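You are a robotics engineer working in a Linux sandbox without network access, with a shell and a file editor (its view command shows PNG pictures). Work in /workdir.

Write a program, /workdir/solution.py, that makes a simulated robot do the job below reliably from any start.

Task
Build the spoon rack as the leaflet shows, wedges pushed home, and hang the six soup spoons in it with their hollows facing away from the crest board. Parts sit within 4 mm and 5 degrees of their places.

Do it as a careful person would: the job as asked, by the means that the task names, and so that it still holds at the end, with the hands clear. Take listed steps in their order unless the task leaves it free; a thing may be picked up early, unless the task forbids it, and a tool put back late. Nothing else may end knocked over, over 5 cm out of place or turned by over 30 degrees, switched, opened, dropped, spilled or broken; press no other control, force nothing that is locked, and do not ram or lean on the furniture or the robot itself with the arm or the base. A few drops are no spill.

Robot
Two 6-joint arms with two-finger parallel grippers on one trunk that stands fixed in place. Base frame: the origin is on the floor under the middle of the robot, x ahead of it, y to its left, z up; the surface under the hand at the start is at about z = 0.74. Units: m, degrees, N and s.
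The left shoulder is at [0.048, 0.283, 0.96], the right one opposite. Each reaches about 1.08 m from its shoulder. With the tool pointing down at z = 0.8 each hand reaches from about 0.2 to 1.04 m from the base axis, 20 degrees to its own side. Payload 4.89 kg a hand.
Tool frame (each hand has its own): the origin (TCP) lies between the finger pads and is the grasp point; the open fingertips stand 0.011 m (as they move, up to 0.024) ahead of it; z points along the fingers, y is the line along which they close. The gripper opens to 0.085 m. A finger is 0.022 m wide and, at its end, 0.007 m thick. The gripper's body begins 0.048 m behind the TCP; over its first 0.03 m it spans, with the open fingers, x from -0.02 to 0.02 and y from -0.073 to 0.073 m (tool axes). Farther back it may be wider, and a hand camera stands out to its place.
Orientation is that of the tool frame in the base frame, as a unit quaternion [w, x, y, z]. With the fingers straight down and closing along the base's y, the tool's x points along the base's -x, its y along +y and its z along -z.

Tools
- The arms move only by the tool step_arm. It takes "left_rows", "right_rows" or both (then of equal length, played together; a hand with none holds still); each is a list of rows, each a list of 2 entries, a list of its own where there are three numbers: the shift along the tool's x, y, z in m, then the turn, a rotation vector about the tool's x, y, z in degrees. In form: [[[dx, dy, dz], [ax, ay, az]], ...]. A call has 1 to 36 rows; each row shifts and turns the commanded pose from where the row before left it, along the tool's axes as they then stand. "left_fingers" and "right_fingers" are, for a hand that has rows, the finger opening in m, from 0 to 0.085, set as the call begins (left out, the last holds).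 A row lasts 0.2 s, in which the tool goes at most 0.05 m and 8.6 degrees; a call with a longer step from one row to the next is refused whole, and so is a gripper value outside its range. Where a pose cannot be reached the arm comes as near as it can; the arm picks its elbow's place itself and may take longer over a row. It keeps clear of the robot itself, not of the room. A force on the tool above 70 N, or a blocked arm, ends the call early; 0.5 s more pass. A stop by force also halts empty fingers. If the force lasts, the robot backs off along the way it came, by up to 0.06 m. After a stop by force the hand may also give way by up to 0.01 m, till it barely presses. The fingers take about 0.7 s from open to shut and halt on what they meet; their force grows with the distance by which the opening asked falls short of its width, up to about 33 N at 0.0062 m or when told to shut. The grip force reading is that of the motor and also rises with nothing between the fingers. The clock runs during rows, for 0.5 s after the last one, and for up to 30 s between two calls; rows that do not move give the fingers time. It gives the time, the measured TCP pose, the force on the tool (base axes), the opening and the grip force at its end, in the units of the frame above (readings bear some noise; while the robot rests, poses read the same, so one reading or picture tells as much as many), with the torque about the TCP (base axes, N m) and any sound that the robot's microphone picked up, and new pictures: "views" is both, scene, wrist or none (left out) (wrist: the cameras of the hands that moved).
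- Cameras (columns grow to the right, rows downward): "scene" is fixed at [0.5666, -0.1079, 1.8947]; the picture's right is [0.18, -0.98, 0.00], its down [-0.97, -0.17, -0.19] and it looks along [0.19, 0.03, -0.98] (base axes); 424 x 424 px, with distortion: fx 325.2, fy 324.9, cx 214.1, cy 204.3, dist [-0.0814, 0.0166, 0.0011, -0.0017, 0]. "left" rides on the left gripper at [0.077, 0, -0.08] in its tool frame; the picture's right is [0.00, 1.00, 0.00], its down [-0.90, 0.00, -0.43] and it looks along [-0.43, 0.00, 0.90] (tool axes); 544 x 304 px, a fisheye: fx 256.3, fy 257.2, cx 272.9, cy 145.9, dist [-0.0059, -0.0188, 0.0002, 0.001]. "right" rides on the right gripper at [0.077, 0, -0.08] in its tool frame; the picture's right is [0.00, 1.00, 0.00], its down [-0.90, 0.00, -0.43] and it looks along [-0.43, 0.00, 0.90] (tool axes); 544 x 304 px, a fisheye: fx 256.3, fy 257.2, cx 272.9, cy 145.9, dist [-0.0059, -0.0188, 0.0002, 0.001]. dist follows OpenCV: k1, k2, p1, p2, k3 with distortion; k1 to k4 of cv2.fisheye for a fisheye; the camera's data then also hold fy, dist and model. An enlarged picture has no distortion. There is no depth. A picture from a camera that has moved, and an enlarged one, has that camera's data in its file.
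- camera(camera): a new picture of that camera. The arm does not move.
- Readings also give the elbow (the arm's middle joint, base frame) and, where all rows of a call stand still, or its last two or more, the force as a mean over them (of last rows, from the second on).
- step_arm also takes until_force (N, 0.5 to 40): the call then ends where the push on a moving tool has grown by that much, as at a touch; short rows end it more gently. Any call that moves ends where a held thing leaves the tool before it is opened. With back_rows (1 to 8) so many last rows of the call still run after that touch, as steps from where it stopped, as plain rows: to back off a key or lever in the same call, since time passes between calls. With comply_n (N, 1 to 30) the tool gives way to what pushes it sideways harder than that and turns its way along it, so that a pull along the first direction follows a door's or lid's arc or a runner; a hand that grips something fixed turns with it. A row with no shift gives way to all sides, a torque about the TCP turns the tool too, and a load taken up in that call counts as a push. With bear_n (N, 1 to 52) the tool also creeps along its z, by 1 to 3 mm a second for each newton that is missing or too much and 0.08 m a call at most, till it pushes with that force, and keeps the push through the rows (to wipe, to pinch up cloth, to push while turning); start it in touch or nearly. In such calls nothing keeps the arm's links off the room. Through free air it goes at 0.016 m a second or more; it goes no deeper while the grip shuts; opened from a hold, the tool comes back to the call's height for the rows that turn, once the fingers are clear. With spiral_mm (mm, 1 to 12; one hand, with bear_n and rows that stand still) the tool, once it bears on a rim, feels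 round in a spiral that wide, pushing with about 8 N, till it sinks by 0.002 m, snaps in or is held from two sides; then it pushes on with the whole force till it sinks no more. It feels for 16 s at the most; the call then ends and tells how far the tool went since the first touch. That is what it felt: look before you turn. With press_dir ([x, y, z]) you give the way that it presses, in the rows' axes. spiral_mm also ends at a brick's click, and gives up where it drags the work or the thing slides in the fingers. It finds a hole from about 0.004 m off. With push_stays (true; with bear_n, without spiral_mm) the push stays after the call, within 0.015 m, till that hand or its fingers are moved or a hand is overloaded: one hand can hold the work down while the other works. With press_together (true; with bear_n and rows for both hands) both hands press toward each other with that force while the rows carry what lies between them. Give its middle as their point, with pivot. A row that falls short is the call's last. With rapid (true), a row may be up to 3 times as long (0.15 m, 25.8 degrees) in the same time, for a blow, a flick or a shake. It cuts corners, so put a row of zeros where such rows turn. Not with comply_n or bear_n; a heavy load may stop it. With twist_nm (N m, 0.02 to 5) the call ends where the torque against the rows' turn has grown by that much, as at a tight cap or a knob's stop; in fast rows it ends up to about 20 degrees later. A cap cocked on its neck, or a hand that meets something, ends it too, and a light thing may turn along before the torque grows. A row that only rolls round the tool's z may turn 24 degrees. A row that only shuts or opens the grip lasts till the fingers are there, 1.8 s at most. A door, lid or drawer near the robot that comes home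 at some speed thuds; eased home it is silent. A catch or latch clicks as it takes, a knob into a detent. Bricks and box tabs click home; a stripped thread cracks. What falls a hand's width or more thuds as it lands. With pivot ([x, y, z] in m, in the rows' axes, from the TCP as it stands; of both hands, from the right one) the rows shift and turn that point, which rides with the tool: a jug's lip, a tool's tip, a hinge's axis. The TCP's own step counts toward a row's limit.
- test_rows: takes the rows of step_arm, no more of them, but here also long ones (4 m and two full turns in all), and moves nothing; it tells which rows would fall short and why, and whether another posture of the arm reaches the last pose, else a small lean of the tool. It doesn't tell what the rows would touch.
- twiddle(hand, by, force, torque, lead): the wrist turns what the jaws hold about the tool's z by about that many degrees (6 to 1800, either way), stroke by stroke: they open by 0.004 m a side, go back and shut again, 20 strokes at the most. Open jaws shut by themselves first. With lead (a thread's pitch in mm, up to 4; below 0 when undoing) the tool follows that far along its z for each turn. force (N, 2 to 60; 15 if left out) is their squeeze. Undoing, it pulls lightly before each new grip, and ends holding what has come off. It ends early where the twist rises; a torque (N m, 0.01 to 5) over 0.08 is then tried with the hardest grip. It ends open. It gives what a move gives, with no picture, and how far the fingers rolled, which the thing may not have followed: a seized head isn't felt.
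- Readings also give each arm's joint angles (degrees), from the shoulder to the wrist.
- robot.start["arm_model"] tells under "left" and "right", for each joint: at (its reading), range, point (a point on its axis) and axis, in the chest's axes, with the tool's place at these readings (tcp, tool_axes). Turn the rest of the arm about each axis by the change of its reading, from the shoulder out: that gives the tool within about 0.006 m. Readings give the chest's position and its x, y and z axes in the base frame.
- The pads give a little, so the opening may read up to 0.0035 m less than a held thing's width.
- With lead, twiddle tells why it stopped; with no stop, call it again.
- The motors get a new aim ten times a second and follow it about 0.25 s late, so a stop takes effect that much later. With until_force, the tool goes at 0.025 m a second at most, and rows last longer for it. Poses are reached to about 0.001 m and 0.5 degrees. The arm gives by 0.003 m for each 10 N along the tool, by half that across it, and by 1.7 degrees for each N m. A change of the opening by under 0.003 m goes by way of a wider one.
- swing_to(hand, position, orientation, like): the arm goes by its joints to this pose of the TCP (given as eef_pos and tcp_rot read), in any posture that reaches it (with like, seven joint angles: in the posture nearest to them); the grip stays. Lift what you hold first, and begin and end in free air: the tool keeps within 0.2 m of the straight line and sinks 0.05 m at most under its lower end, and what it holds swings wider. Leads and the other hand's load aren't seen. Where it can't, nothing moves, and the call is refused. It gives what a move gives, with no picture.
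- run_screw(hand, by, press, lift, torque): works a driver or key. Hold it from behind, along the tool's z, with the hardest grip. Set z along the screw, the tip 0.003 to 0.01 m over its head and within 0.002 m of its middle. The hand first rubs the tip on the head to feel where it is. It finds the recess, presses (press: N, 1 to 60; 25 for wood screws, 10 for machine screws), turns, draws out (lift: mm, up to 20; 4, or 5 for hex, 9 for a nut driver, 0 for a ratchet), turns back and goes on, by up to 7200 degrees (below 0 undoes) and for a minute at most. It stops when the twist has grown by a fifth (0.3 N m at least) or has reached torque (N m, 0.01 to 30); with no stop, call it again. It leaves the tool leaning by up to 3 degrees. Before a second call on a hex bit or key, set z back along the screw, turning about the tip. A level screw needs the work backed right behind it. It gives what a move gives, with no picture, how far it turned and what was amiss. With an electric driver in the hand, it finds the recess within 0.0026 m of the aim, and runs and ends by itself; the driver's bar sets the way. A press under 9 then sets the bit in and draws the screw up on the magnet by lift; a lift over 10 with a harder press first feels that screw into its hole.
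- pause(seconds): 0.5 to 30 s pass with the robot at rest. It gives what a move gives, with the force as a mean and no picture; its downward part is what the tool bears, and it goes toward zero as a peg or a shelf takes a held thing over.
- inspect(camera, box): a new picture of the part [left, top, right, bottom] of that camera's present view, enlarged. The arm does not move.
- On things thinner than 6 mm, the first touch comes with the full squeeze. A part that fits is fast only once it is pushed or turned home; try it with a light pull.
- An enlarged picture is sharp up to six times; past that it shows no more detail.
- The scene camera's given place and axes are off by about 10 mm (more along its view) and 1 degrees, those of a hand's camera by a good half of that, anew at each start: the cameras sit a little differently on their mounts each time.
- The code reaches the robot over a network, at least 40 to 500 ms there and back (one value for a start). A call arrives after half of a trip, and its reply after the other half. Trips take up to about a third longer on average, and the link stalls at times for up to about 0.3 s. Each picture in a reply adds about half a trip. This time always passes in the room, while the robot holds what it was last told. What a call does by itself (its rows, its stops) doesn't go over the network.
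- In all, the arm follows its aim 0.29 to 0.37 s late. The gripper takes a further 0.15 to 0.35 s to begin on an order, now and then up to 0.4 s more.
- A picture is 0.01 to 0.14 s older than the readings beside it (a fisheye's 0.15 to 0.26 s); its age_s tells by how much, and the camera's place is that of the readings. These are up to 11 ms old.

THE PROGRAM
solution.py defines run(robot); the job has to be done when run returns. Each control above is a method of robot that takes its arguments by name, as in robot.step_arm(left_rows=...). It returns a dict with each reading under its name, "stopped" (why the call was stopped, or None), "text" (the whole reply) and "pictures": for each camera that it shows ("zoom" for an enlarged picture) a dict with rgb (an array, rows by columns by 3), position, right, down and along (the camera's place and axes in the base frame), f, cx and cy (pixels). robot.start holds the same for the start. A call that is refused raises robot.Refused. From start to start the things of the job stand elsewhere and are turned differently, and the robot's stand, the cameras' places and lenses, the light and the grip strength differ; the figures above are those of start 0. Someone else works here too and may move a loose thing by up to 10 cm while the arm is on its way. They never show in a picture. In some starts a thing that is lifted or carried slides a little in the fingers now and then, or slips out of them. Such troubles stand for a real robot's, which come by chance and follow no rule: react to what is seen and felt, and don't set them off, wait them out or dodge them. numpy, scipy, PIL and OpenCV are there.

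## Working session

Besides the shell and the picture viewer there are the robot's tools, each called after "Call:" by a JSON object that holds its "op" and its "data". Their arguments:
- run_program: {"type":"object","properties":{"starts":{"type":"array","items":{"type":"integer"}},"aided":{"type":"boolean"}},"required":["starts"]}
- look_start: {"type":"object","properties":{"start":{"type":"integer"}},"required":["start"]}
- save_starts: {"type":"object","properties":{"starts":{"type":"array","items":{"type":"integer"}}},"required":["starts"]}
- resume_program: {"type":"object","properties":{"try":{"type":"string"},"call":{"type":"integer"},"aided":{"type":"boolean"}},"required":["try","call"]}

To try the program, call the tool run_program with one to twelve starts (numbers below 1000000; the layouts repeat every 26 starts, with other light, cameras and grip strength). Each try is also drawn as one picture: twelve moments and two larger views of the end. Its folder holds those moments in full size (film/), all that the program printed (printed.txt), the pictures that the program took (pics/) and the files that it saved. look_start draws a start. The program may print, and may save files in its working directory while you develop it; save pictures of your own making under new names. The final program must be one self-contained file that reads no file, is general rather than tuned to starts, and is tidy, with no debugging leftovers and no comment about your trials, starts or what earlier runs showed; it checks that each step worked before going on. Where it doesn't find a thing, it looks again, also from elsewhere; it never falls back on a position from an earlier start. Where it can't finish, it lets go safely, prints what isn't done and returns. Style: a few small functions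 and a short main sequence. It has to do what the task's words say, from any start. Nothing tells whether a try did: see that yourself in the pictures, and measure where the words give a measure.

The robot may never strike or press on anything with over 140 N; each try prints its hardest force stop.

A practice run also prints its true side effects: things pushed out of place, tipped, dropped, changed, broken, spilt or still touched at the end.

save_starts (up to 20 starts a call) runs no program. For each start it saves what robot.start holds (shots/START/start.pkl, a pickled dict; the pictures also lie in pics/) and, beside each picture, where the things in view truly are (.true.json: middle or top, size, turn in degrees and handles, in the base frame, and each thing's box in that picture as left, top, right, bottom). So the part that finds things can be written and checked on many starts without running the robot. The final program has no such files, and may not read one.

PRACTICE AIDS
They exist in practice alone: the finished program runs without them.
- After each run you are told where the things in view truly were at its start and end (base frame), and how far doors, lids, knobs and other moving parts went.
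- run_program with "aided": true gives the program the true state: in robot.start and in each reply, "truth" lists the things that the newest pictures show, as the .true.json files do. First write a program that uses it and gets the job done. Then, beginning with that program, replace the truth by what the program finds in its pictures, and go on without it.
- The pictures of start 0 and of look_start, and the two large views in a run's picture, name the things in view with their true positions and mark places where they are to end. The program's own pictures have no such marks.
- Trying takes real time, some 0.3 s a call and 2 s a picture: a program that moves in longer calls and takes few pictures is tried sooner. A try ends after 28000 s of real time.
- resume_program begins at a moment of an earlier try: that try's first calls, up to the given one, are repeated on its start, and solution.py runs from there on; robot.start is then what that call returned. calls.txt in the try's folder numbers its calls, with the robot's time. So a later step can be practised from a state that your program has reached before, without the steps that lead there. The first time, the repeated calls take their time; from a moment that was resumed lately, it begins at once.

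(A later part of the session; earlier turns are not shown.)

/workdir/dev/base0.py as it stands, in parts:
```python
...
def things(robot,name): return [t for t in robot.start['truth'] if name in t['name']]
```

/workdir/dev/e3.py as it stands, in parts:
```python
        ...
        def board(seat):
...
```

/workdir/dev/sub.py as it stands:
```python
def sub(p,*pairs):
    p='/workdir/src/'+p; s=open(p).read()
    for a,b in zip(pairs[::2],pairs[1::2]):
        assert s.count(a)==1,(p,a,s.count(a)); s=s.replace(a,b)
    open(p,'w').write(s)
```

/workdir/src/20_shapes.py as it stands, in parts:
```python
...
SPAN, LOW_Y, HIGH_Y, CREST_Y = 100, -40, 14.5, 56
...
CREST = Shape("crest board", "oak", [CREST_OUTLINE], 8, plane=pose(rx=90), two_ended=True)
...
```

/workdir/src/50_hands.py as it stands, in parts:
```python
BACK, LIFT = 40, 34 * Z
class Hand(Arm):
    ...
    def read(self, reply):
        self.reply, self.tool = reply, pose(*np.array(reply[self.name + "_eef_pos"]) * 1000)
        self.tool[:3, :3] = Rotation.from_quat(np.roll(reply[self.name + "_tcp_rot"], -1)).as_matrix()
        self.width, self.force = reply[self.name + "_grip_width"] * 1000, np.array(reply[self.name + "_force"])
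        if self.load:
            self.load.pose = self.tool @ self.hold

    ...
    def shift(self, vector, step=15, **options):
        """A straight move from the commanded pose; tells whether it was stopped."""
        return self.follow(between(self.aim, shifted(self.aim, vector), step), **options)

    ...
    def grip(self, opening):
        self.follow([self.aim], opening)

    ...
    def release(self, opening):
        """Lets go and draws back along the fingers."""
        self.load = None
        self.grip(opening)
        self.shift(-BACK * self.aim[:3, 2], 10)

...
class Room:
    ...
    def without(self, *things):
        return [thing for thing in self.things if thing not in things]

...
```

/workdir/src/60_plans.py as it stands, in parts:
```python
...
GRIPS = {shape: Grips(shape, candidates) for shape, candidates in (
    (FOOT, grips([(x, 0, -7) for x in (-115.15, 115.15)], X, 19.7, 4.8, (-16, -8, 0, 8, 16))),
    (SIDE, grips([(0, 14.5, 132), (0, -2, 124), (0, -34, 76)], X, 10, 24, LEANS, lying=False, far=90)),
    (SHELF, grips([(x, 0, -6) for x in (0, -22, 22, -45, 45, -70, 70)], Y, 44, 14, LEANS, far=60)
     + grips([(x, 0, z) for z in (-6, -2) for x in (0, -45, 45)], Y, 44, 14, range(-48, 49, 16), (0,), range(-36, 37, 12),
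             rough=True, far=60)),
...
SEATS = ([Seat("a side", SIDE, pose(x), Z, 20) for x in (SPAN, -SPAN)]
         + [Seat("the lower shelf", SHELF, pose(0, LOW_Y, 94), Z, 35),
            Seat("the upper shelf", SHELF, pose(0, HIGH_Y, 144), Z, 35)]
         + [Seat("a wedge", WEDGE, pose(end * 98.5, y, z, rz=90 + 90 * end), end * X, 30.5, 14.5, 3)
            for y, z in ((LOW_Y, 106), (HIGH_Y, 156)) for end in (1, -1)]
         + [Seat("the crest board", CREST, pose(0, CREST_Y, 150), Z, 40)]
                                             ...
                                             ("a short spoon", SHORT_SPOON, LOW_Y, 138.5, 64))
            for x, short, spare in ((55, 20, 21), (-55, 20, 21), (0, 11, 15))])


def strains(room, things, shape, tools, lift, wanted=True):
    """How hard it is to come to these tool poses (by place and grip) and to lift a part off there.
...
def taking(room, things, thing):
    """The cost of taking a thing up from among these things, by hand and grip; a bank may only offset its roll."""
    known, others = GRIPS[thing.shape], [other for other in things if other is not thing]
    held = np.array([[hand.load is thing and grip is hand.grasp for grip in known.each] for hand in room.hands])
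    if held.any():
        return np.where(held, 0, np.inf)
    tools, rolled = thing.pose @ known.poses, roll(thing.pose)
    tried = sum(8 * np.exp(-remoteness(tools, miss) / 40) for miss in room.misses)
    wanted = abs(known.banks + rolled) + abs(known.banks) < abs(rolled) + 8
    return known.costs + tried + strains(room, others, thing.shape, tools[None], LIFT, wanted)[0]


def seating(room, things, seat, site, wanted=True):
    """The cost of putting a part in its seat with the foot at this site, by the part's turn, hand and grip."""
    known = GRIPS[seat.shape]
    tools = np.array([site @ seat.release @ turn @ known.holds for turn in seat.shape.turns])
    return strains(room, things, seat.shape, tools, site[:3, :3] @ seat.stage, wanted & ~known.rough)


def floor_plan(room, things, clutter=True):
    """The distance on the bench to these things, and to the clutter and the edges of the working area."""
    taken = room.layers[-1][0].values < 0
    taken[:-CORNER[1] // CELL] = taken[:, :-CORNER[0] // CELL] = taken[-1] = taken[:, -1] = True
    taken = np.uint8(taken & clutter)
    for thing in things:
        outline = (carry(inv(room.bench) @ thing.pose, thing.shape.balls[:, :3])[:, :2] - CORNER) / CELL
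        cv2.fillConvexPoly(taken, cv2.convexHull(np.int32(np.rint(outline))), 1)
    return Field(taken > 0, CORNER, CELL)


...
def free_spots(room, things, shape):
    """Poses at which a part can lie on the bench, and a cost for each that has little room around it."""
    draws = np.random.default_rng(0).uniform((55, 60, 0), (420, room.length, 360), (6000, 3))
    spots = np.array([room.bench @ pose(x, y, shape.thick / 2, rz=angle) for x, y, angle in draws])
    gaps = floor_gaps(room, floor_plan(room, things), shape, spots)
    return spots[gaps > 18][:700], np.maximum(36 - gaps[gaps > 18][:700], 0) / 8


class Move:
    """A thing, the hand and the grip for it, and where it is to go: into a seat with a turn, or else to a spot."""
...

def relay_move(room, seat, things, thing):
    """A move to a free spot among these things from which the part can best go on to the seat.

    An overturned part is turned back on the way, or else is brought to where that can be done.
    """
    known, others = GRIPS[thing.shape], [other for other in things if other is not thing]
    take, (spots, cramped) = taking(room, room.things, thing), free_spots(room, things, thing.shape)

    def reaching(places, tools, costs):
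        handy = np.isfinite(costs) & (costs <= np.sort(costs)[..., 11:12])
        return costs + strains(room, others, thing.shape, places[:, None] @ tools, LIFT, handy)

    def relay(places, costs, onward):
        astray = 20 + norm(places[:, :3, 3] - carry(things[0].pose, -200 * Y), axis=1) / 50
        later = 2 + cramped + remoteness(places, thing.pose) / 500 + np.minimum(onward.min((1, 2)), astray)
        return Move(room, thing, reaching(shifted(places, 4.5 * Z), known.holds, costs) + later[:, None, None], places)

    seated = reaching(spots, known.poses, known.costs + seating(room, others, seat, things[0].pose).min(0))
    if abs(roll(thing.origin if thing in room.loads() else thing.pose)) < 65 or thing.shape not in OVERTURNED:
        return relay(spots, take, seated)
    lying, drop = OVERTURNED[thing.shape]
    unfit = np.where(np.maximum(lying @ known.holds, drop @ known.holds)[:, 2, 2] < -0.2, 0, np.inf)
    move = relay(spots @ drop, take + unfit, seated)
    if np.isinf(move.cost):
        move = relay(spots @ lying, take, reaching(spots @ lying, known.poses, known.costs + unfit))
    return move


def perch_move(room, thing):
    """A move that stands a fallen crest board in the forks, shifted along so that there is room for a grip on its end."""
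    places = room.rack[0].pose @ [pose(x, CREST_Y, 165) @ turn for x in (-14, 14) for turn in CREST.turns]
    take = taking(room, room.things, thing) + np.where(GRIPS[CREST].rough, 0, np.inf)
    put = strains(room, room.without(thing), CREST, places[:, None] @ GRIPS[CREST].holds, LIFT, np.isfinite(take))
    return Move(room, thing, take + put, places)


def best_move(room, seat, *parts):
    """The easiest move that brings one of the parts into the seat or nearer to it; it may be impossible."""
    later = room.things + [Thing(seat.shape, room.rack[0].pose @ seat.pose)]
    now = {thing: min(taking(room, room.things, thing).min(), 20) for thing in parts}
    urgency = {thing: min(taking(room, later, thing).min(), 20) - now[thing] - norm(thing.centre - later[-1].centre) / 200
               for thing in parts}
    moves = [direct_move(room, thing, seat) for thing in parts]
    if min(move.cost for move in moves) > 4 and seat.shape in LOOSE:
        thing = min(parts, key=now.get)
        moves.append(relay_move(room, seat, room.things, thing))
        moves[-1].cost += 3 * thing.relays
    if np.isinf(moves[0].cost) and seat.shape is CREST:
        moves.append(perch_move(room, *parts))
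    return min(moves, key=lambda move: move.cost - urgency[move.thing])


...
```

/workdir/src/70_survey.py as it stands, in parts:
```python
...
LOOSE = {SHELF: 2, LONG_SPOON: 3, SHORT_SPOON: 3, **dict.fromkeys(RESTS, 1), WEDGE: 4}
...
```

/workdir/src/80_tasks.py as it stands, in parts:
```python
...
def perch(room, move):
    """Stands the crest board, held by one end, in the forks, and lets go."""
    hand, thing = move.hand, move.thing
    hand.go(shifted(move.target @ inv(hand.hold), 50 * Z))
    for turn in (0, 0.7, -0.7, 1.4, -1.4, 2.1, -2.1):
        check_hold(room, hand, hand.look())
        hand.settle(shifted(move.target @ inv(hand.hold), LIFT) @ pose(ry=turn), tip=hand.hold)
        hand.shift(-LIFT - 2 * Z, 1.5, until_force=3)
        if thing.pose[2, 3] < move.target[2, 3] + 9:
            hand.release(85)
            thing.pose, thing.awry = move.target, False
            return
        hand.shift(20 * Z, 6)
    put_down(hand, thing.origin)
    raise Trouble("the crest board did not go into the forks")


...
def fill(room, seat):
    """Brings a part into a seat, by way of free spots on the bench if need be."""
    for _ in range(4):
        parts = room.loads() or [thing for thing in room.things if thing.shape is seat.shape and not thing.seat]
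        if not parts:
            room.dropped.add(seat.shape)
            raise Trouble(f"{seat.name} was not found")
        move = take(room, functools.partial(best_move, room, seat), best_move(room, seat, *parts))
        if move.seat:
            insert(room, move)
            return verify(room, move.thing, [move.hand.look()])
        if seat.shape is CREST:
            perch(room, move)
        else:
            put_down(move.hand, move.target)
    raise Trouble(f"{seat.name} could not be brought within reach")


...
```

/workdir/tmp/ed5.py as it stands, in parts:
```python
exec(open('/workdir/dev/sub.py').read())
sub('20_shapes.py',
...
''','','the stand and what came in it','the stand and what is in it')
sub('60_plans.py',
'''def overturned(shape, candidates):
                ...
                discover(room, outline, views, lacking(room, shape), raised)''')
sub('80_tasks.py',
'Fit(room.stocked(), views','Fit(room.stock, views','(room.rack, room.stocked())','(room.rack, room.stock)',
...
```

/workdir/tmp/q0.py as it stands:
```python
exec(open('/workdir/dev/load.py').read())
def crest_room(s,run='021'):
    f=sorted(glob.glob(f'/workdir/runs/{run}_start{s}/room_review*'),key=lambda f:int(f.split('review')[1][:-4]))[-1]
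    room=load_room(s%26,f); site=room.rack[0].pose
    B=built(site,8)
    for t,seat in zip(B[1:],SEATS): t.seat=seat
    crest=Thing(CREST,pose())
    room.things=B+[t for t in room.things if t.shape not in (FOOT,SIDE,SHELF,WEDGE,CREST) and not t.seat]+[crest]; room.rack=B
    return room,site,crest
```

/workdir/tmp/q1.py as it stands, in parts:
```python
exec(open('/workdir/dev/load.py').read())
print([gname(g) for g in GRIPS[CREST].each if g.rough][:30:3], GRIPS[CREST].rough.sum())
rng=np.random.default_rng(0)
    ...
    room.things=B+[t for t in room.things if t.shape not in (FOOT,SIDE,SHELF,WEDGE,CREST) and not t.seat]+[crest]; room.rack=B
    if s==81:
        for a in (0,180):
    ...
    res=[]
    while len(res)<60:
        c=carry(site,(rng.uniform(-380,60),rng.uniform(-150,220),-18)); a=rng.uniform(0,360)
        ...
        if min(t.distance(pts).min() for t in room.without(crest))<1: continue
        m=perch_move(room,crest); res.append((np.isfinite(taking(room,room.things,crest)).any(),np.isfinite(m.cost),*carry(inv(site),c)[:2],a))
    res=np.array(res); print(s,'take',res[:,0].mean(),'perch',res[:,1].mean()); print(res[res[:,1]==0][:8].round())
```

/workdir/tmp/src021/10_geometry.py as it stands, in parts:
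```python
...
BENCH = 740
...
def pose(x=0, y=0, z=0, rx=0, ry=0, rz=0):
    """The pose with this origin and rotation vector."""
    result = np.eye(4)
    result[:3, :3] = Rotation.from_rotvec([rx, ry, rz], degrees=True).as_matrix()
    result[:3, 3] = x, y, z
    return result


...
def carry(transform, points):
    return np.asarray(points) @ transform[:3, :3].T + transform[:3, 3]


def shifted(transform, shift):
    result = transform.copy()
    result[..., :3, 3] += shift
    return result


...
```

```bash
cd /workdir
export OMP_NUM_THREADS=1 OPENBLAS_NUM_THREADS=1
cat dev/sub.py; cat dev/load.py | head -60
cat > tmp/ed6.py <<'E'
exec(open('/workdir/dev/sub.py').read())
sub('60_plans.py','pose(x, CREST_Y, 165) @ turn for x in (-14, 14)','pose(x, CREST_Y, 177) @ turn for x in (-14, 14)')
E
python3 tmp/ed6.py; time python3 tmp/q1.py 81 65 68 70 74
```

```text
def sub(p,*pairs):
    p='/workdir/src/'+p; s=open(p).read()
    for a,b in zip(pairs[::2],pairs[1::2]):
        assert s.count(a)==1,(p,a,s.count(a)); s=s.replace(a,b)
    open(p,'w').write(s)
import glob,sys
sys.path.insert(0,'/workdir/dev')
for _f in sorted(glob.glob('/workdir/src/*.py')): exec(compile(open(_f).read(),_f,'exec'))
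from truth import *
from PIL import Image
import time
np.set_printoptions(precision=2,suppress=True,linewidth=170)
SH={'rack foot':FOOT,'rack side':SIDE,'rack shelf':SHELF,'wedge':WEDGE,'crest board':CREST,'short cherry soup spoon':SHORT_SPOON,'long ash soup spoon':LONG_SPOON}
def true_things(T):
    out=[]
    for t in T:
        s=SH[t['name']]; c=np.array(t['centre'])*1000
        a=t['yaw']+(180 if s in(WEDGE,LONG_SPOON,SHORT_SPOON) else 0)
        th=Thing(s,pose(*c,rz=a)@pose(*-s.centre)); th.tilt=t['tilt']; out.append(th)
    return out
def draw(view,things,others=(),scale=1,colour=(255,0,255)):
    im=cv2.resize(view.picture['rgb'],None,fx=scale,fy=scale,interpolation=cv2.INTER_CUBIC)
    for t in things:
        e=Edges(view,[t],[o for o in list(things)+list(others) if o is not t],2)
        for p in e.pixels: cv2.circle(im,tuple(np.rint(((p+.5)*scale-.5)*16).astype(int)),10,colour,-1,cv2.LINE_AA,4)
    return im
def montage(ims,cols,out='/workdir/tmp/a.png'):
    w=max(i.shape[1] for i in ims); rows=[]
    for k in range(0,len(ims),cols):
        h=max(i.shape[0] for i in ims[k:k+cols]); r=np.zeros((h,w*cols,3),np.uint8)
        for j,i in enumerate(ims[k:k+cols]): r[:i.shape[0],j*w:j*w+i.shape[1]]=i
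        rows.append(r)
    Image.fromarray(np.vstack(rows)).save(out)
import pickle
NAMES={s.name:s for s in (FOOT,SIDE,SHELF,WEDGE,CREST,LONG_SPOON,SHORT_SPOON,STAND)}
NAMES.update({s.name+"%d"%s.high[1]:s for s in UNDERLAYS})
class _L: pass
def records(run):
    f=open(glob.glob(f'/workdir/runs/{run}/log.pkl')[0],'rb'); R=[]
    while True:
        try: R.append(pickle.load(f))
        except Exception: break
    if 'views' in R[0]: return R[0]['views']
    V=[r for r in R if 'picture' in r]
    for r in R:
        if 'index' in r: V[r['index']].setdefault('fitted',[]).extend(r['fitted'])
    return V
class logged:
    def __init__(self,run): self.R=records(run); self.C={}
    def __len__(self): return len(self.R)
    def __getitem__(self,i):
        if isinstance(i,slice): return [self[k] for k in range(len(self.R))[i]]
        if i not in self.C:
            v=self.R[i]; l=_L(); l.bench=v['bench']; l.error=v['error']; p=dict(v['picture'])
            if p['rgb'].ndim<3: p['rgb']=cv2.imdecode(p['rgb'],1)
            w=View(p,l,v['tcp'],gripper_balls(v['width'])[:-4]) if v['hand']!='scene' else View(p,l)
            w.things=[Thing(NAMES[n],p) for n,p in v['poses'] if n in NAMES]; w.truth=v['truth']; w.hand=v['hand']; w.fitted=[Thing(NAMES[n],p) for n,p in v.get('fitted',[])]; w.load=v.get('load'); w.index=i; w.frame=v.get('frame'); self.C[i]=w
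        return self.C[i]
def survey_log(run, calibrated=True):
    D=pickle.load(open(glob.glob(f'/workdir/runs/{run}/log.pkl')[0],'rb')); lenses={}; V=[]
    for v in D['views']:
        if v['hand'] not in lenses:
            l=lenses[v['hand']]=_L(); l.bench=v['bench']; l.true=[w['error'] for w in D['views'] if w['hand']==v['hand']][-1]
            l.error=l.true.copy() if calibrated else np.zeros(7)
        w=View(v['picture'],lenses[v['hand']],v['tcp'],gripper_balls(v['width'])[:-4]); w.hand=v['hand']; w.truth=v['truth']; w.index=len(V)
['w72 at[-120   -5   36] lean90 tw0 b0', 'w72 at[-115   -2   36] lean90 tw0 b0', 'w72 at[-114   -1   36] lean90 tw0 b0', 'w72 at[-112    3   36] lean90 tw0 b0', 'w72 at[-112    1   36] lean90 tw0 b0', 'w72 at[-109   -2   36] lean90 tw0 b0', 'w72 at[-107   -4   36] lean90 tw0 b0', 'w72 at[-102   -7   36] lean90 tw0 b0', 'w72 at[-101   -7   36] lean90 tw0 b0', 'w72 at[102  -7  36] lean90 tw0 b0'] 50
real 0 [1.39  inf] 1.6852194486845056 left w72 at[-107   -4   36] lean90 tw0 b0 [-14.  56. 177.   0.   0.  -0.]
real 180 [2.46  inf] inf left w8 at[-8  0 44] lean40 tw0 b0 [ -22.97 -828.86 -761.9    -0.01    0.     93.12]
81 take 0.5166666666666667 perch 0.1
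[[   0.    0. -373.  151.  329.]
 [   1.    0. -303.  169.  195.]
 [   0.    0. -166.  179.  336.]
 [   1.    0. -292.  199.  131.]
 [   0.    0. -186.  203.  180.]
 [   1.    0. -315.  210.  320.]
 [   1.    0. -351.  161.   24.]
 [   0.    0. -198.  153.  226.]]
65 take 0.8166666666666667 perch 0.15
[[   1.    0. -239.  162.  346.]
 [   1.    0. -296.  108.    1.]
 [   1.    0. -269.  218.   14.]
 [   1.    0. -158.  204.  320.]
 [   0.    0. -359.   93.  349.]
 [   0.    0. -307.  147.  229.]
 [   1.    0. -359.   93.    4.]
 [   1.    0. -202.  191.  247.]]
68 take 0.95 perch 0.48333333333333334
[[   1.    0. -189. -126.  348.]
 [   0.    0. -195.  -90.  326.]
 [   1.    0. -308. -120.   12.]
 [   1.    0. -119.  210.  299.]
 [   1.    0. -251. -115.  132.]
 [   1.    0. -374.  -99.  294.]
 [   1.    0. -243. -136.   54.]
 [   1.    0. -145.  162.  172.]]
70 take 0.4166666666666667 perch 0.16666666666666666
[[   0.    0.  -20.  205.   88.]
 [   0.    0.  -77.  216.  287.]
 [   0.    0.  -73.  219.  294.]
 [   0.    0. -176.  199.  330.]
 [   1.    0. -339.  -86.  198.]
 [   0.    0.  -23.  188.  328.]
 [   0.    0. -149.  214.  323.]
 [   1.    0. -181.  206.   88.]]
74 take 0.6833333333333333 perch 0.4166666666666667
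[[   0.    0.  -91.  209.  152.]
 [   1.    0. -372. -103.  210.]
 [   0.    0.  -76.  204.  177.]
 [   0.    0. -106.  218.   84.]
 [   1.    0.  -71.  184.  194.]
 [   1.    0. -292. -144.  185.]
 [   1.    0. -280. -136.  108.]
 [   1.    0. -309. -127.  182.]]
real	0m24.388s
user	0m24.014s
sys	0m0.184s
```

```bash
cd /workdir; cat dev/debug.py; cat src/30_vision.py
```

```text
import pickle, time as _time, traceback
np.set_printoptions(precision=1, suppress=True, linewidth=220)
LOG, PK = open("log.txt", "w"), open("log.pkl", "wb")
STATE = dict(room=None, calls=0, views=0)
def say(*a): LOG.write(" ".join(str(x) for x in a) + "\n"); LOG.flush()
def keep(**d): pickle.dump(d, PK); PK.flush()
SH = {"rack foot": FOOT, "rack side": SIDE, "rack shelf": SHELF, "wedge": WEDGE, "crest board": CREST, "short cherry soup spoon": SHORT_SPOON, "long ash soup spoon": LONG_SPOON}
def sname(shape): return shape.name + ("%d" % shape.high[1] if shape in UNDERLAYS else "")
def gname(g): return 'w%.0f at%s lean%.0f tw%.0f bank%d cam%s' % (g.width, (g.hold[:3, 3] + g.hold[:3, 2] * fingertip(g.width)).round().astype(int), tilt(g.hold @ pose(rx=180)), abs(numbers(g.pose @ inv(g.hold))[5]), g.bank, g.hold[:2, 0].round())
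_step = Hand.follow
def _logged(self, poses, opening=None, **options):
    STATE["room"] = self.room; STATE["calls"] += (len(poses) + 35) // 36
    if self.load and len(poses) > 7: say("     carry z", [int(carry(p @ self.hold, self.load.shape.centre)[2] - BENCH) for p in poses[::max(len(poses) // 10, 1)]])
    try: return _step(self, poses, opening, **options)
    finally:
        if options.get("views") is None:
            say("    ", self.name[0], "#%d t%.0f" % (STATE["calls"], self.reply["time_s"]), "n%d" % len(poses), "" if opening is None else "open %.1f" % opening, options or "", "at", self.tool[:3, 3],
                "err", self.tool[:3, 3] - self.aim[:3, 3], "%.1f" % apart(self.tool, self.aim)[1], "F", self.force, "w%.1f" % self.width,
                (self.reply["stopped"] or "")[:70], [l for l in self.reply["text"].split("\n") if "out of reach" in l] or "", self.reply.get("sound") or "")
Hand.follow = _logged
_view = Hand.view
def _viewed(self, picture):
    view = _view(self, picture)
    view.truth = self.reply.get("truth"); view.index = STATE["views"]; STATE["views"] += 1
    keep(picture=dict(picture, rgb=cv2.imencode(".png", picture["rgb"])[1]), tcp=view.tool[:3, 3], hand=self.name, width=self.width, bench=self.lens.bench, error=self.lens.error, truth=view.truth,
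         poses=[(sname(t.shape), t.pose) for t in self.room.things], load=self.load and self.room.things.index(self.load), frame=self.room.bench, length=self.room.length)
    return view
Hand.view = _viewed
def true_of(thing, views):
    found = [t for v in views[-1:] for t in (getattr(v, "truth", None) or []) if SH.get(t["name"]) is thing.shape]
    if not found: return ""
    t = min(found, key=lambda t: norm(np.array(t["centre"]) * 1000 - thing.centre))
    turn = (t["yaw"] - yaw(thing.pose) + 90) % 180 - 90
    return "TRUE-belief %s yaw %.1f tilt %.0f/%.0f" % (np.array(t["centre"]) * 1000 - thing.centre, turn, t["tilt"], tilt(thing.pose))
_fit = Fit.__init__
def _fitted(self, things, views, *a, **k):
    _fit(self, things, views, *a, **k)
    if STATE.get("verbose"):
        t = things[0]
        say("   fit", t.shape.name + "+" * (len(things) > 1), [getattr(v, "index", -1) for v in views], "sup %.2f seen %.0f" % (self.support, self.seen), self.state, true_of(t, views),
            "roll %.0f afloat %.1f" % (roll(t.pose), afloat(STATE["room"], t)) if t.shape.bowl and tilt(t.pose) < 70 else "")
        keep(index=getattr(views[-1], "index", -1), fitted=[(sname(t.shape), t.pose) for t in things])
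Fit.__init__ = _fitted
def _wrap(name, describe=lambda *a: "", verbose=None):
    inner = globals()[name]
    def outer(*a, **k):
        say("==" if name in ("fill", "place_foot", "review", "build") else " -", name, describe(*a), "#%d cpu%.0f" % (STATE["calls"], _time.process_time()))
        before = STATE.get("verbose")
        if verbose is not None: STATE["verbose"] = verbose
        try: return inner(*a, **k)
        except Trouble as e:
            if name in ("build", "place_foot", "review"): say("!! TROUBLE", e)
            raise
        finally:
            STATE["verbose"] = before
            if name == "review": save_room(a[0], "room_review%d.pkl" % STATE["calls"]); say("  found", " ".join("%s%s" % (t.shape.name[:2], t.centre.round().astype(int)) for t in a[0].things if t.shape in LOOSE and not t.seat))
    globals()[name] = outer
_wrap("fill", lambda room, seat: "%d %s" % (SEATS.index(seat), seat.name), True)
_wrap("place_foot", verbose=True); _wrap("build", verbose=True); _wrap("review", verbose=False)
_wrap("locate", lambda room, thing, hand: "%s %s" % (thing.shape.name, thing.centre))
_wrap("grasp", lambda room, m, v: "%s %s %s cost %.1f %s" % (m.thing.shape.name, m.hand.name, gname(m.grip), m.cost, "to seat" if m.seat else "to %s" % numbers(m.target)[[0, 1, 5]]))
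_wrap("verify", lambda room, t, v: t.shape.name); _wrap("peck", lambda room, m, a, b: "%s %s" % (a, b))
for _n in ("rake", "insert", "put_down", "drag", "push_home", "finish", "regrip"): _wrap(_n)
def rack_truth(views, shape):
    T = views and views[-1].truth or []
    foot = [t for t in T if t["name"] == "rack foot"]
    if not foot: return
    room = STATE["room"]; site = min((pose(*np.array(foot[0]["centre"]) * 1000 + 11 * Z, rz=foot[0]["yaw"] + a) for a in (0, 180)), key=lambda p: apart(p, room.rack[0].pose)[1])
    say("  TRUE rack:", " ".join("%s%s y%.0f t%.0f" % (t["name"].split()[-1][:2], carry(inv(site), np.array(t["centre"]) * 1000), (t["yaw"] - yaw(site) + 180) % 360 - 180, t["tilt"]) for t in T if SH.get(t["name"]) is shape and t["centre"][2] > 0.8 and abs(carry(inv(site), np.array(t["centre"]) * 1000)[0]) < 150))
_verify = verify
def verify(room, thing, views):
    try: return _verify(room, thing, views)
    finally: rack_truth(views, thing.shape)
def save_room(room, name):
    pickle.dump(dict(bench=room.bench, length=room.length, clutter=room.layers[1][0].values < 0, things=[(sname(t.shape), t.pose) for t in room.things], seats=[SEATS.index(t.seat) if t.seat else None for t in room.things], ready=[h.lens.calibrated for h in room.hands]), open(name, "wb"))
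_survey = survey
def survey(room):
    try: _survey(room)
    except Trouble as e: say("!! TROUBLE", e); raise
    save_room(room, "room.pkl")
    say("explored", [(t.shape.name[:2]) for t in room.things], [(h.lens.calibrated, h.lens.error) for h in room.hands])
_run = run
def run(robot):
    try: _run(robot)
    except Exception as e:
        say("!! ENDED", traceback.format_exc()); print("ENDED", repr(e)[:200])
    finally: say("end cpu%.0f" % _time.process_time())
SKIP = set()
_empty = empty_seats
def empty_seats(room, seats): return [s for s in _empty(room, seats) if s not in SKIP]
def persist(room, step, *arguments):
    setbacks = []
    while True:
        try:
            if setbacks and step is not survey: review(room, (0, 120, 250)[len(setbacks) % 3])
            return step(room, *arguments)
        except Trouble as trouble:
            setbacks.append((len(room.rack), len(SKIP)))
            if setbacks.count(setbacks[-1]) > 3:
                seat = (empty_seats(room, arguments[0]) + [None])[0] if arguments else None
                if not seat or seat.shape not in SMALL or room.loads() or len(SKIP) > 1: raise
                SKIP.add(seat); say("!! SKIPPED", seat.name)
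# ---------------------------------------------------------------- pictures

MOUNT = frame((77, 0, -80), (-0.903, 0, -0.43), (-0.43, 0, 0.903))
UNCALIBRATED = (9, 9, 6, 1, 1, 2)
# Logarithms of red/green, blue/green and brightness, less those of the bench top: the mean and the spread.
COLOURS = {"oak": ((0.42, -0.29, 0.1), (0.09, 0.15, 0.7)), "walnut": ((0.32, -0.01, -0.4), (0.11, 0.1, 0.5)),
           "ash": ((0.27, -0.12, 0.5), (0.08, 0.12, 0.37)), "cherry": ((0.57, -0.34, 0.1), (0.09, 0.12, 0.5)),
           "paper": ((0.17, 0.11, 0.6), (0.08, 0.08, 0.3)), "bench": ((0, 0, -0.2), (0.08, 0.09, 0.9))}


def log_colours(rgb):
    logs = np.log(cv2.GaussianBlur(rgb.astype(np.float32), (0, 0), 0.6) + 4)
    return np.stack([logs[..., 0] - logs[..., 1], logs[..., 2] - logs[..., 1], logs[..., 1]], -1)


def bench_colour(colours):
    """The median colour of the green pixels and their share."""
    red, blue, light = np.moveaxis(colours, -1, 0)
    green = (light > 3.6) & (blue < 0.03) & (red + blue < -0.15) & (red < -0.08)
    return (np.median(colours[green], 0) if green.any() else np.array([-0.15, -0.11, 4.7])), green.mean()


class Lens:
    """What is known of a camera: the colour it gives the bench, and its error of place, turn and scale (%)."""

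    def __init__(self, picture):
        self.bench, self.error, self.calibrated = bench_colour(log_colours(picture["rgb"]))[0], np.zeros(7), False


class View:
    """A picture and the place it was taken from; a hand camera's view knows its tool pose and fingers."""

    def __init__(self, picture, lens, tcp=None, fingers=np.zeros((0, 4))):
        self.picture, self.lens = picture, lens
        self.nominal = frame(np.array(picture["position"]) * 1000, picture["down"], np.array(picture["along"]))
        self.tool = self.nominal @ inv(MOUNT)
        if tcp is not None:
            self.tool[:3, 3] = tcp
            self.nominal = self.tool @ MOUNT
        self.fingers = np.c_[carry(self.tool, fingers[:, :3]), fingers[:, 3]]
        colours = log_colours(picture["rgb"])
        own, share = bench_colour(colours)
        self.colours = (colours - np.r_[lens.bench[:2], (own if share > 0.03 else lens.bench)[2]]).astype(np.float32)
        self.levels = (picture["rgb"].astype(np.float32) / 255) ** 1.4 * 300
        self.usable = cv2.blur(picture["rgb"].max(-1), (5, 5)) > 6
        self.usable = cv2.erode(self.usable.astype(np.float32), np.ones((7, 7)), borderValue=0)
        for (column, row), ball in zip(self.pixels(self.fingers[:, :3]), self.fingers):
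            radius = picture["f"] * (ball[3] + 1.5) / norm(ball[:3] - self.eye)
            if abs(column) + abs(row) < 5000:
                cv2.circle(self.usable, (int(column), int(row)), int(radius), 0, -1)

    @property
    def eye(self):
        return carry(self.nominal, self.lens.error[:3])

    def pixels(self, points, error=None):
        error, picture = self.lens.error if error is None else error, self.picture
        local = carry(inv(self.nominal @ pose(*error[:6])), points)
        flat = local[..., :2] / np.maximum(local[..., 2:], 1e-3)
        radius = norm(flat, axis=-1, keepdims=True) + 1e-9
        if picture.get("model") == "fisheye":
            angle = np.arctan(radius)
            flat = flat / radius * angle * np.polyval(np.r_[picture["dist"][::-1], 1], angle ** 2)
        elif "dist" in picture:
            k1, k2, p1, p2 = picture["dist"][:4]
            skew = 2 * flat * (flat @ [p2, p1])[..., None] + radius ** 2 * [p2, p1]
            flat = flat * (1 + k1 * radius ** 2 + k2 * radius ** 4) + skew
        focal = np.array([picture["f"], picture.get("fy", picture["f"])]) * (1 + error[6] / 100)
        return np.clip(flat * focal + (picture["cx"], picture["cy"]), -1e4, 1e4)

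    def likeness(self, material):
        """For each pixel, from 0 to 1, how like this material it looks; where red is clipped, it may be redder."""
        mean, spread = np.float32(COLOURS[material])
        off = (self.colours - mean) / spread
        clipped = (self.picture["rgb"][..., 0] > 247) & (self.picture["rgb"][..., 2] < 215) & (off[..., 0] < 0)
        off[clipped, 0] /= 3
        return np.minimum(1.4 * np.exp(-0.5 * (off ** 2).sum(-1)), 1)


def sample(image, pixels):
    """The image at a two-dimensional array of pixel positions."""
    return cv2.remap(np.asarray(image, np.float32), pixels.astype(np.float32), None, cv2.INTER_LINEAR)


def lattice(low, high, cell, height):
    columns, rows = np.meshgrid(np.arange(low[0], high[0], cell), np.arange(low[1], high[1], cell))
    return np.stack([columns, rows, np.full(columns.shape, float(height))], -1)


def plan_view(views, material, points, hiding=()):
    """The likeness to a material at these points, mostly from the nearest view, and the highest in any view.

    Both are -1 where no view shows the point.
    """
    total, weight = np.zeros((2,) + points.shape[:2])
    highest = weight - 1
    for view in views:
        pixels, far = view.pixels(points), norm(points - view.eye, axis=-1)
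        shown = (sample(view.usable, pixels) > 0.9) & (far < 800)
        for thing in hiding:
            shown[shown] = ~thing.hides(points[shown], view.eye)
        trust, likeness = shown * (300 / far) ** 6, sample(view.likeness(material), pixels)
        total, weight = total + trust * likeness, weight + trust
        highest = np.maximum(highest, np.where(shown, likeness, -1))
    return np.where(weight > 0, total / np.maximum(weight, 1e-9), -1), highest


def matches(shape, image, cell):
    """Places in a plan view where the shape's outline fits, the best first: the score up to 1, x, y and angle."""
    half = int((shape.radius + 12) / cell)
    points = lattice((-half * cell,) * 2, ((half + 0.5) * cell,) * 2, cell, 0)
    middle, image = (shape.low + shape.high) / 2, np.pad(np.where(image < 0, 0.3, image), half)
    best, angles = -1.0, 0.0
    for angle in np.arange(0, 360 / len(shape.turns), 7.5 if shape.radius < 40 else 4):
        away = shape.field(carry(pose(*middle, rz=-angle), points))
        inside, border = away < 0, (away > 1.5) & (away < 11)
        score = cv2.matchTemplate(np.float32(image), np.float32(inside / inside.sum() - border / border.sum()), cv2.TM_CCORR)
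        best, angles = np.maximum(score, best), np.where(score > best, angle, angles)
    peaks = np.argwhere((best == ndimage.maximum_filter(best, int(22 / cell))) & (best > 0.25))
    return sorted([(best[row, column], column * cell, row * cell, angles[row, column]) for row, column in peaks])[::-1]


class Edges:
    """The edges of some things that a view should show, and how the picture changes across each."""

    def __init__(self, view, things, others, reach):
        self.view, self.offsets = view, np.arange(-reach, reach + 0.1, 0.5)
        points, tangents = np.concatenate([self.facing(thing) for thing in things], 1)
        shown = sample(view.usable, view.pixels(points)[None])[0] > 0.9 if len(points) else np.zeros(0, bool)
        for other in others + [thing for thing in things if not thing.shape.bowl]:
            shown[shown] = ~other.hides(points[shown], view.eye)
        self.points, self.pixels = points[shown], view.pixels(points[shown])
        along = view.pixels(self.points + tangents[shown]) - self.pixels
        self.normals = unit(along[:, ::-1] * (1, -1))
        self.weights = np.clip(norm(along, axis=1), 0.1, 1)
        self.slopes = np.zeros((0, len(self.offsets)))
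        if shown.any():
            steps = np.arange(-reach - 0.5, reach + 0.6, 0.5)[:, None]
            across = self.pixels[:, None] + steps * self.normals[:, None]
            profile = sum(sample(view.levels, across + k * unit(along)[:, None]) for k in (-1.5, 0, 1.5)) / 3
            change = norm(profile[:, 2:] - profile[:, :-2], axis=2) * (sample(view.usable, across)[:, 1:-1] > 0.9)
            self.slopes = change / (12 + 0.06 * profile[:, 1:-1].mean(2))
            for a, b in spatial.cKDTree(self.pixels).query_pairs(2.5):
                if norm(self.points[a] - self.points[b]) > 6:
                    self.weights[[a, b]] = np.minimum(self.weights[[a, b]], 0.3)

    def facing(self, thing):
        shape = thing.shape
        towards = unit(carry(inv(thing.pose), self.view.eye) - shape.points)
        first, second = np.einsum("nfk,nk->fn", shape.faces, towards)
        chosen = first * second < 0 if shape.bowl else np.maximum(first, second) > 0.03
        return carry(thing.pose, shape.points[chosen]), shape.tangents[chosen] @ thing.pose[:3, :3].T

    def nearest(self):
        """For each edge sample the offset of the picture's edge and how marked it is."""
        rows = np.arange(len(self.slopes))
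        index = np.argmax((self.slopes * np.exp(-0.7 * (self.offsets / self.offsets[-1]) ** 2))[:, 1:-1], 1) + 1
        before, peak, after = (self.slopes[rows, index + k] for k in (-1, 0, 1))
        fine = np.clip(0.5 * (before - after) / np.minimum(before - 2 * peak + after, -1e-6), -1, 1)
        return self.offsets[index] + 0.5 * fine, np.clip((peak - 0.12) / 0.3, 0, 1) * (peak >= np.maximum(before, after))


class Fit:
    """Moves things as one piece, about and along the axes of a pivot, till their edges lie on those in the views.

    Afterwards support is the share of the edges found, seen their length in samples, and motion what was done.
    """

    def __init__(self, things, views, spread, others=(), pivot=None):
        self.things, self.views, self.spread = things, views, np.array(spread, float)
        self.others = [other for other in others if other not in things]
        self.pivot = things[0].pose @ pose(*things[0].shape.centre) if pivot is None else pivot
        self.start, self.state = [thing.pose for thing in things], np.zeros(6)
        self.motion, self.support, self.seen = np.eye(4), 0, 0
        edges, rates = self.observe(2)
        if len(rates) < 12:
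            return
        reach = np.clip(np.percentile(norm(rates * self.spread, axis=1), 80) * 2.5, 4, 60)
        self.search(*self.observe(np.ceil(reach)))
        for reach in (5, 3, 2.5, 2.5):
            self.refine(*self.observe(reach), reach / 4)

    def moved(self, state):
        return self.pivot @ pose(*state) @ inv(self.pivot)

    def place(self, state):
        self.state, self.motion = state, self.moved(state)
        for thing, start in zip(self.things, self.start):
            thing.pose = self.motion @ start

    def observe(self, reach):
        """The edges in all views, and by how many pixels each moves across itself with each of the six numbers."""
        edges = [Edges(view, self.things, self.others, reach) for view in self.views]
        steps = [self.moved(self.state + 0.1 * axis) @ inv(self.motion) for axis in np.eye(6)]
        rates = [np.stack([((e.view.pixels(carry(step, e.points)) - e.pixels) * e.normals).sum(1) * 10
                           for step in steps], 1) for e in edges]
        return edges, np.concatenate(rates)

    def search(self, edges, rates):
        """Draws poses ever closer round those whose edges match best."""
        slopes, weights = (np.concatenate([getattr(e, name) for e in edges]) for name in ("slopes", "weights"))
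        every = slice(None, None, len(slopes) // 500 + 1)
        slopes, weights, rates = slopes[every], weights[every], rates[every] * self.spread
        marks = slopes / (slopes + 0.6)
        marks = np.pad(marks - marks.mean(1, keepdims=True), ((0, 0), (1, 1))) * weights[:, None]
        width, random = marks.shape[1], np.random.default_rng(0)
        draws = random.normal(size=(4000, 6)) * 1.2
        for blur in np.geomspace(max(width / 24, 2), 1.5, 6):
            blurred = ndimage.gaussian_filter1d(marks, blur, axis=1) * blur ** 0.5
            index = np.clip(np.rint(2 * draws @ rates.T + width // 2), 0, width - 1).astype(int)
            score = blurred[np.arange(len(marks)), index].sum(1) / weights.sum() - 0.004 * (draws ** 2).sum(1)
            best = draws[np.argsort(-score)[:40]]
            pairs = best[random.integers(40, size=(3, 1500))]
            draws = np.r_[best, pairs[0] + 0.5 * (pairs[1] - pairs[2]) * random.random((1500, 1))]
        self.place(best[0] * self.spread)

    def refine(self, edges, rates, scale):
        offsets, marked = np.concatenate([e.nearest() for e in edges], 1)
        weights, step = np.concatenate([e.weights for e in edges]), np.zeros(6)
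        rates, state = rates * self.spread, self.state / np.maximum(self.spread, 1e-9)
        for _ in range(5):
            trust = weights * marked / (1 + ((offsets - rates @ step) / scale) ** 2)
            step = np.linalg.solve(rates.T * trust @ rates + np.eye(6), rates.T @ (trust * offsets) - state)
        self.place(self.state + step * self.spread)
        self.seen = weights.sum()
        self.support = (weights * marked * (abs(offsets - rates @ step) < 1.3)).sum() / max(self.seen, 8)


def calibrate(views, foot):
    """Finds the errors of the hand cameras, and the foot's pose, from views of the foot from many sides."""
    sightings, foot.pose = [], flat(foot.pose, FOOT.thick)
    for view in views:
        alone = Thing(FOOT, foot.pose)
        if Fit([alone], [view], UNCALIBRATED).support > 0.45:
            edges = Edges(view, [alone], [], 2.5)
            offsets, marked = edges.nearest()
            good = marked * edges.weights > 0.4
            found = edges.pixels + offsets[:, None] * edges.normals
            sightings.append((view, carry(inv(alone.pose), edges.points[good]), found[good], edges.normals[good]))
    lenses = list(dict.fromkeys(view.lens for view in views))

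    def misses(state):
        where, errors = foot.pose @ pose(*state[:2], rz=state[2]), state[3:].reshape(-1, 7)
        pixels = [((view.pixels(carry(where, points), errors[lenses.index(view.lens)]) - found) * normals).sum(1)
                  for view, points, found, normals in sightings]
        return np.concatenate(pixels + [(errors / (5, 5, 5, 0.6, 0.6, 0.6, 0.15)).ravel()])

    start = np.concatenate([np.zeros(3)] + [lens.error for lens in lenses])
    result = optimize.least_squares(misses, start, loss="soft_l1", f_scale=0.5)
    foot.pose = foot.pose @ pose(*result.x[:2], rz=result.x[2])
    for lens, error in zip(lenses, result.x[3:].reshape(-1, 7)):
        lens.error, lens.calibrated = error, sum(view.lens is lens for view, *_ in sightings) >= 4
    return np.median(abs(result.fun))
```

```bash
cd /workdir; export OMP_NUM_THREADS=1 OPENBLAS_NUM_THREADS=1
cat > tmp/q3.py <<'E'
exec(open('/workdir/tmp/q0.py').read())
K=GRIPS[CREST]
for s in (81,65,68,70,74,77,79,67,78,80,83,61):
    room,site,crest=crest_room(s)
    for dx,h in ((14,177),(17,180)):
        places = site @ [pose(x, CREST_Y, h) @ turn for x in (-dx, dx) for turn in CREST.turns]
        put=strains(room, room.without(crest), CREST, places[:, None] @ K.holds, LIFT, K.rough).min(0)
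        out=[]
        for hi in (0,1):
            for end in (-1,1):
                L=sorted({int(round(np.degrees(np.arcsin(-g.hold[0,2]*end)))) for k,g in enumerate(K.each) if g.rough and np.sign(g.hold[0,3])==end and np.isfinite(put[hi,k])})
                if L: out.append('%s end%d %s'%('LR'[hi],end,L))
        print(s,dx,h,out)
E
python3 tmp/q3.py
```

```text
81 14 177 ['L end-1 [40, 50, 60]', 'R end1 [40]']
81 17 180 ['L end-1 [30, 40, 50, 60]', 'R end1 [30, 40]']
65 14 177 ['R end-1 [50, 60]', 'R end1 [40]']
65 17 180 ['R end-1 [50]', 'R end1 [30, 40]']
68 14 177 ['L end1 [20, 30, 40, 50]']
68 17 180 ['L end-1 [-50, -40]', 'L end1 [20, 30, 40, 50, 60]']
70 14 177 ['L end-1 [40, 50, 60, 70]', 'R end1 [40]']
70 17 180 ['L end-1 [30, 40, 50, 60, 70]', 'R end1 [30, 40]']
74 14 177 ['L end-1 [40, 50]', 'R end1 [40, 50]']
74 17 180 ['L end-1 [30, 40, 50]', 'R end1 [30, 40, 50]']
77 14 177 ['L end-1 [40, 50]', 'R end1 [40, 50, 60]']
77 17 180 ['L end-1 [30, 40, 50]', 'R end1 [30, 40, 50, 60]']
79 14 177 ['L end1 [20, 30, 40, 50, 60, 70]']
79 17 180 ['L end-1 [-50, -40]', 'L end1 [20, 30, 40, 50, 60, 70]']
67 14 177 ['L end-1 [40, 50]', 'R end1 [40, 50]']
67 17 180 ['L end-1 [30, 40, 50]', 'R end1 [30, 40, 50]']
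78 14 177 ['R end1 [40, 50, 60]']
78 17 180 ['L end-1 [30]', 'R end1 [30, 40, 50, 60]']
80 14 177 ['L end-1 [40]', 'R end1 [40, 50]']
80 17 180 ['L end-1 [30, 40]', 'R end1 [30, 40, 50]']
83 14 177 ['L end-1 [40, 50, 60]', 'R end1 [40, 50]']
83 17 180 ['L end-1 [30, 40, 50, 60]', 'R end1 [30, 40]']
61 14 177 ['L end-1 [40, 50]', 'R end1 [40, 50]']
61 17 180 ['L end-1 [30, 40, 50]', 'R end1 [30, 40, 50]']
```

```bash
cd /workdir; export OMP_NUM_THREADS=1 OPENBLAS_NUM_THREADS=1
cat > tmp/ed7.py <<'E'
exec(open('/workdir/dev/sub.py').read())
s=open('/workdir/src/60_plans.py').read()
old=s[s.index('def perch_move'):s.index('def best_move')]
sub('60_plans.py',old,'',
'''             for x, short, spare in ((55, 20, 21), (-55, 20, 21), (0, 11, 15))])
'''[1:],'''            for x, short, spare in ((55, 20, 21), (-55, 20, 21), (0, 11, 15))])
# Poses in the forks at which there is room for a grip on an end of the crest board.
PERCHES = np.array([pose(x, CREST_Y, 179) @ turn for x in (-16, 16) for turn in CREST.turns])
''',
'''def floor_plan(''','''def perching(room, things, site):
    """The cost of standing the crest board in the forks by one end, by perch, hand and grip."""
    return strains(room, things, CREST, site @ PERCHES[:, None] @ GRIPS[CREST].holds, LIFT, GRIPS[CREST].rough)


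def floor_plan(''',
'''rz=angle) for x, y, angle in draws])''','''rz=angle) for x, y, angle in draws]) @ inv(shape.plane)''',
'''    seated = reaching(spots, known.poses, known.costs + seating(room, others, seat, things[0].pose).min(0))
''','''    put = perching(room, others, site) if thing.shape is CREST else seating(room, others, seat, site)
    seated = reaching(spots, known.poses, known.costs + put.min(0))
''',
'''    known, others = GRIPS[thing.shape], [other for other in things if other is not thing]
    take, (spots''','''    known, site, others = GRIPS[thing.shape], things[0].pose, [other for other in things if other is not thing]
    take, (spots''',
'carry(things[0].pose, -200 * Y)','carry(site, -200 * Y)',
'''def relay_move(''','''def perch_move(room, thing):
    """A move that stands a fallen crest board in the forks, where it can be gripped from above."""
    site = room.rack[0].pose
    return Move(room, thing, taking(room, room.things, thing) + perching(room, room.without(thing), site), site @ PERCHES)


def relay_move(''',
'''    if min(move.cost for move in moves) > 4 and seat.shape in LOOSE:
''','''    if seat.shape is CREST and np.isinf(moves[0].cost):
        moves.append(perch_move(room, *parts))
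    if min(move.cost for move in moves) > (4 if seat.shape in LOOSE else 40):
''',
'''    if np.isinf(moves[0].cost) and seat.shape is CREST:
        moves.append(perch_move(room, *parts))
''','')
sub('80_tasks.py','''        hand.shift(-LIFT - 2 * Z, 1.5, until_force=3)
        if thing.pose[2, 3] < move.target[2, 3] + 9:
            hand.release(85)
            thing.pose, thing.awry = move.target, False
''','''        hand.shift(-LIFT, 1.5, until_force=1.5)
        if thing.pose[2, 3] < move.target[2, 3] + 3:
            hand.release(85)
            thing.pose, thing.awry = shifted(move.target, -14 * Z), False
''',
'''        if seat.shape is CREST:
            perch(room, move)''','''        if move.target[2, 3] > BENCH + 100:
            perch(room, move)''')
E
python3 tmp/ed7.py
python3 - <<'E'
s=open('/workdir/tmp/q1.py').read()
a=s.index("    if s==81:"); b=s.index("    res=[]")
s=s[:a]+s[b:]
s=s.replace("len(res)<60","len(res)<30").replace("m=perch_move(room,crest); res.append((np.isfinite(taking(room,room.things,crest)).any(),np.isfinite(m.cost),","m=best_move(room,SEATS[8],crest); res.append((np.isfinite(taking(room,room.things,crest)).any(),m.cost,m.target[2,3]>840,")
s=s[:s.index("    res=np.array(res)")]+"    res=np.array(res); print(s,'take',res[:,0].mean(),'perch',(np.isfinite(res[:,1])*res[:,2]).mean(),'any',np.isfinite(res[:,1]).mean(),'good',(res[:,1]<21).mean(),len(free_spots(room,room.things,CREST)[0]))\n"
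s=s.replace("print([gname","#print([gname")
open('/workdir/tmp/q1.py','w').write(s)
E
time python3 tmp/q1.py 81 65 68 70 74 77 78 80
```

```text
81 take 0.5666666666666667 perch 0.23333333333333334 any 0.5666666666666667 good 0.5333333333333333 65
65 take 0.9 perch 0.1 any 0.9 good 0.9 24
68 take 0.9666666666666667 perch 0.7333333333333333 any 0.9666666666666667 good 0.9666666666666667 42
70 take 0.6666666666666666 perch 0.26666666666666666 any 0.6666666666666666 good 0.6666666666666666 39
74 take 0.7 perch 0.5333333333333333 any 0.7 good 0.6666666666666666 36
77 take 0.3333333333333333 perch 0.13333333333333333 any 0.3333333333333333 good 0.3333333333333333 152
78 take 0.36666666666666664 perch 0.23333333333333334 any 0.26666666666666666 good 0.26666666666666666 37Traceback (most recent call last):
  File "/workdir/tmp/q1.py", line 17, in <module>
    m=best_move(room,SEATS[8],crest); res.append((np.isfinite(taking(room,room.things,crest)).any(),m.cost,m.target[2,3]>840,*carry(inv(site),c)[:2],a))
  File "/workdir/src/60_plans.py", line 259, in best_move
    moves.append(relay_move(room, seat, room.things, thing))
                 ~~~~~~~~~~^^^^^^^^^^^^^^^^^^^^^^^^^^^^^^^^
  File "/workdir/src/60_plans.py", line 239, in relay_move
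    return relay(spots, take, seated)
  File "/workdir/src/60_plans.py", line 234, in relay
    return Move(room, thing, reaching(shifted(places, 4.5 * Z), known.holds, costs) + later[:, None, None], places)
  File "/workdir/src/60_plans.py", line 201, in __init__
    target, hand, grip = np.unravel_index(costs.argmin(), costs.shape)
                                          ~~~~~~~~~~~~^^
ValueError: attempt to get argmin of an empty sequence

real	1m7.573s
user	1m5.418s
sys	0m0.394s
```

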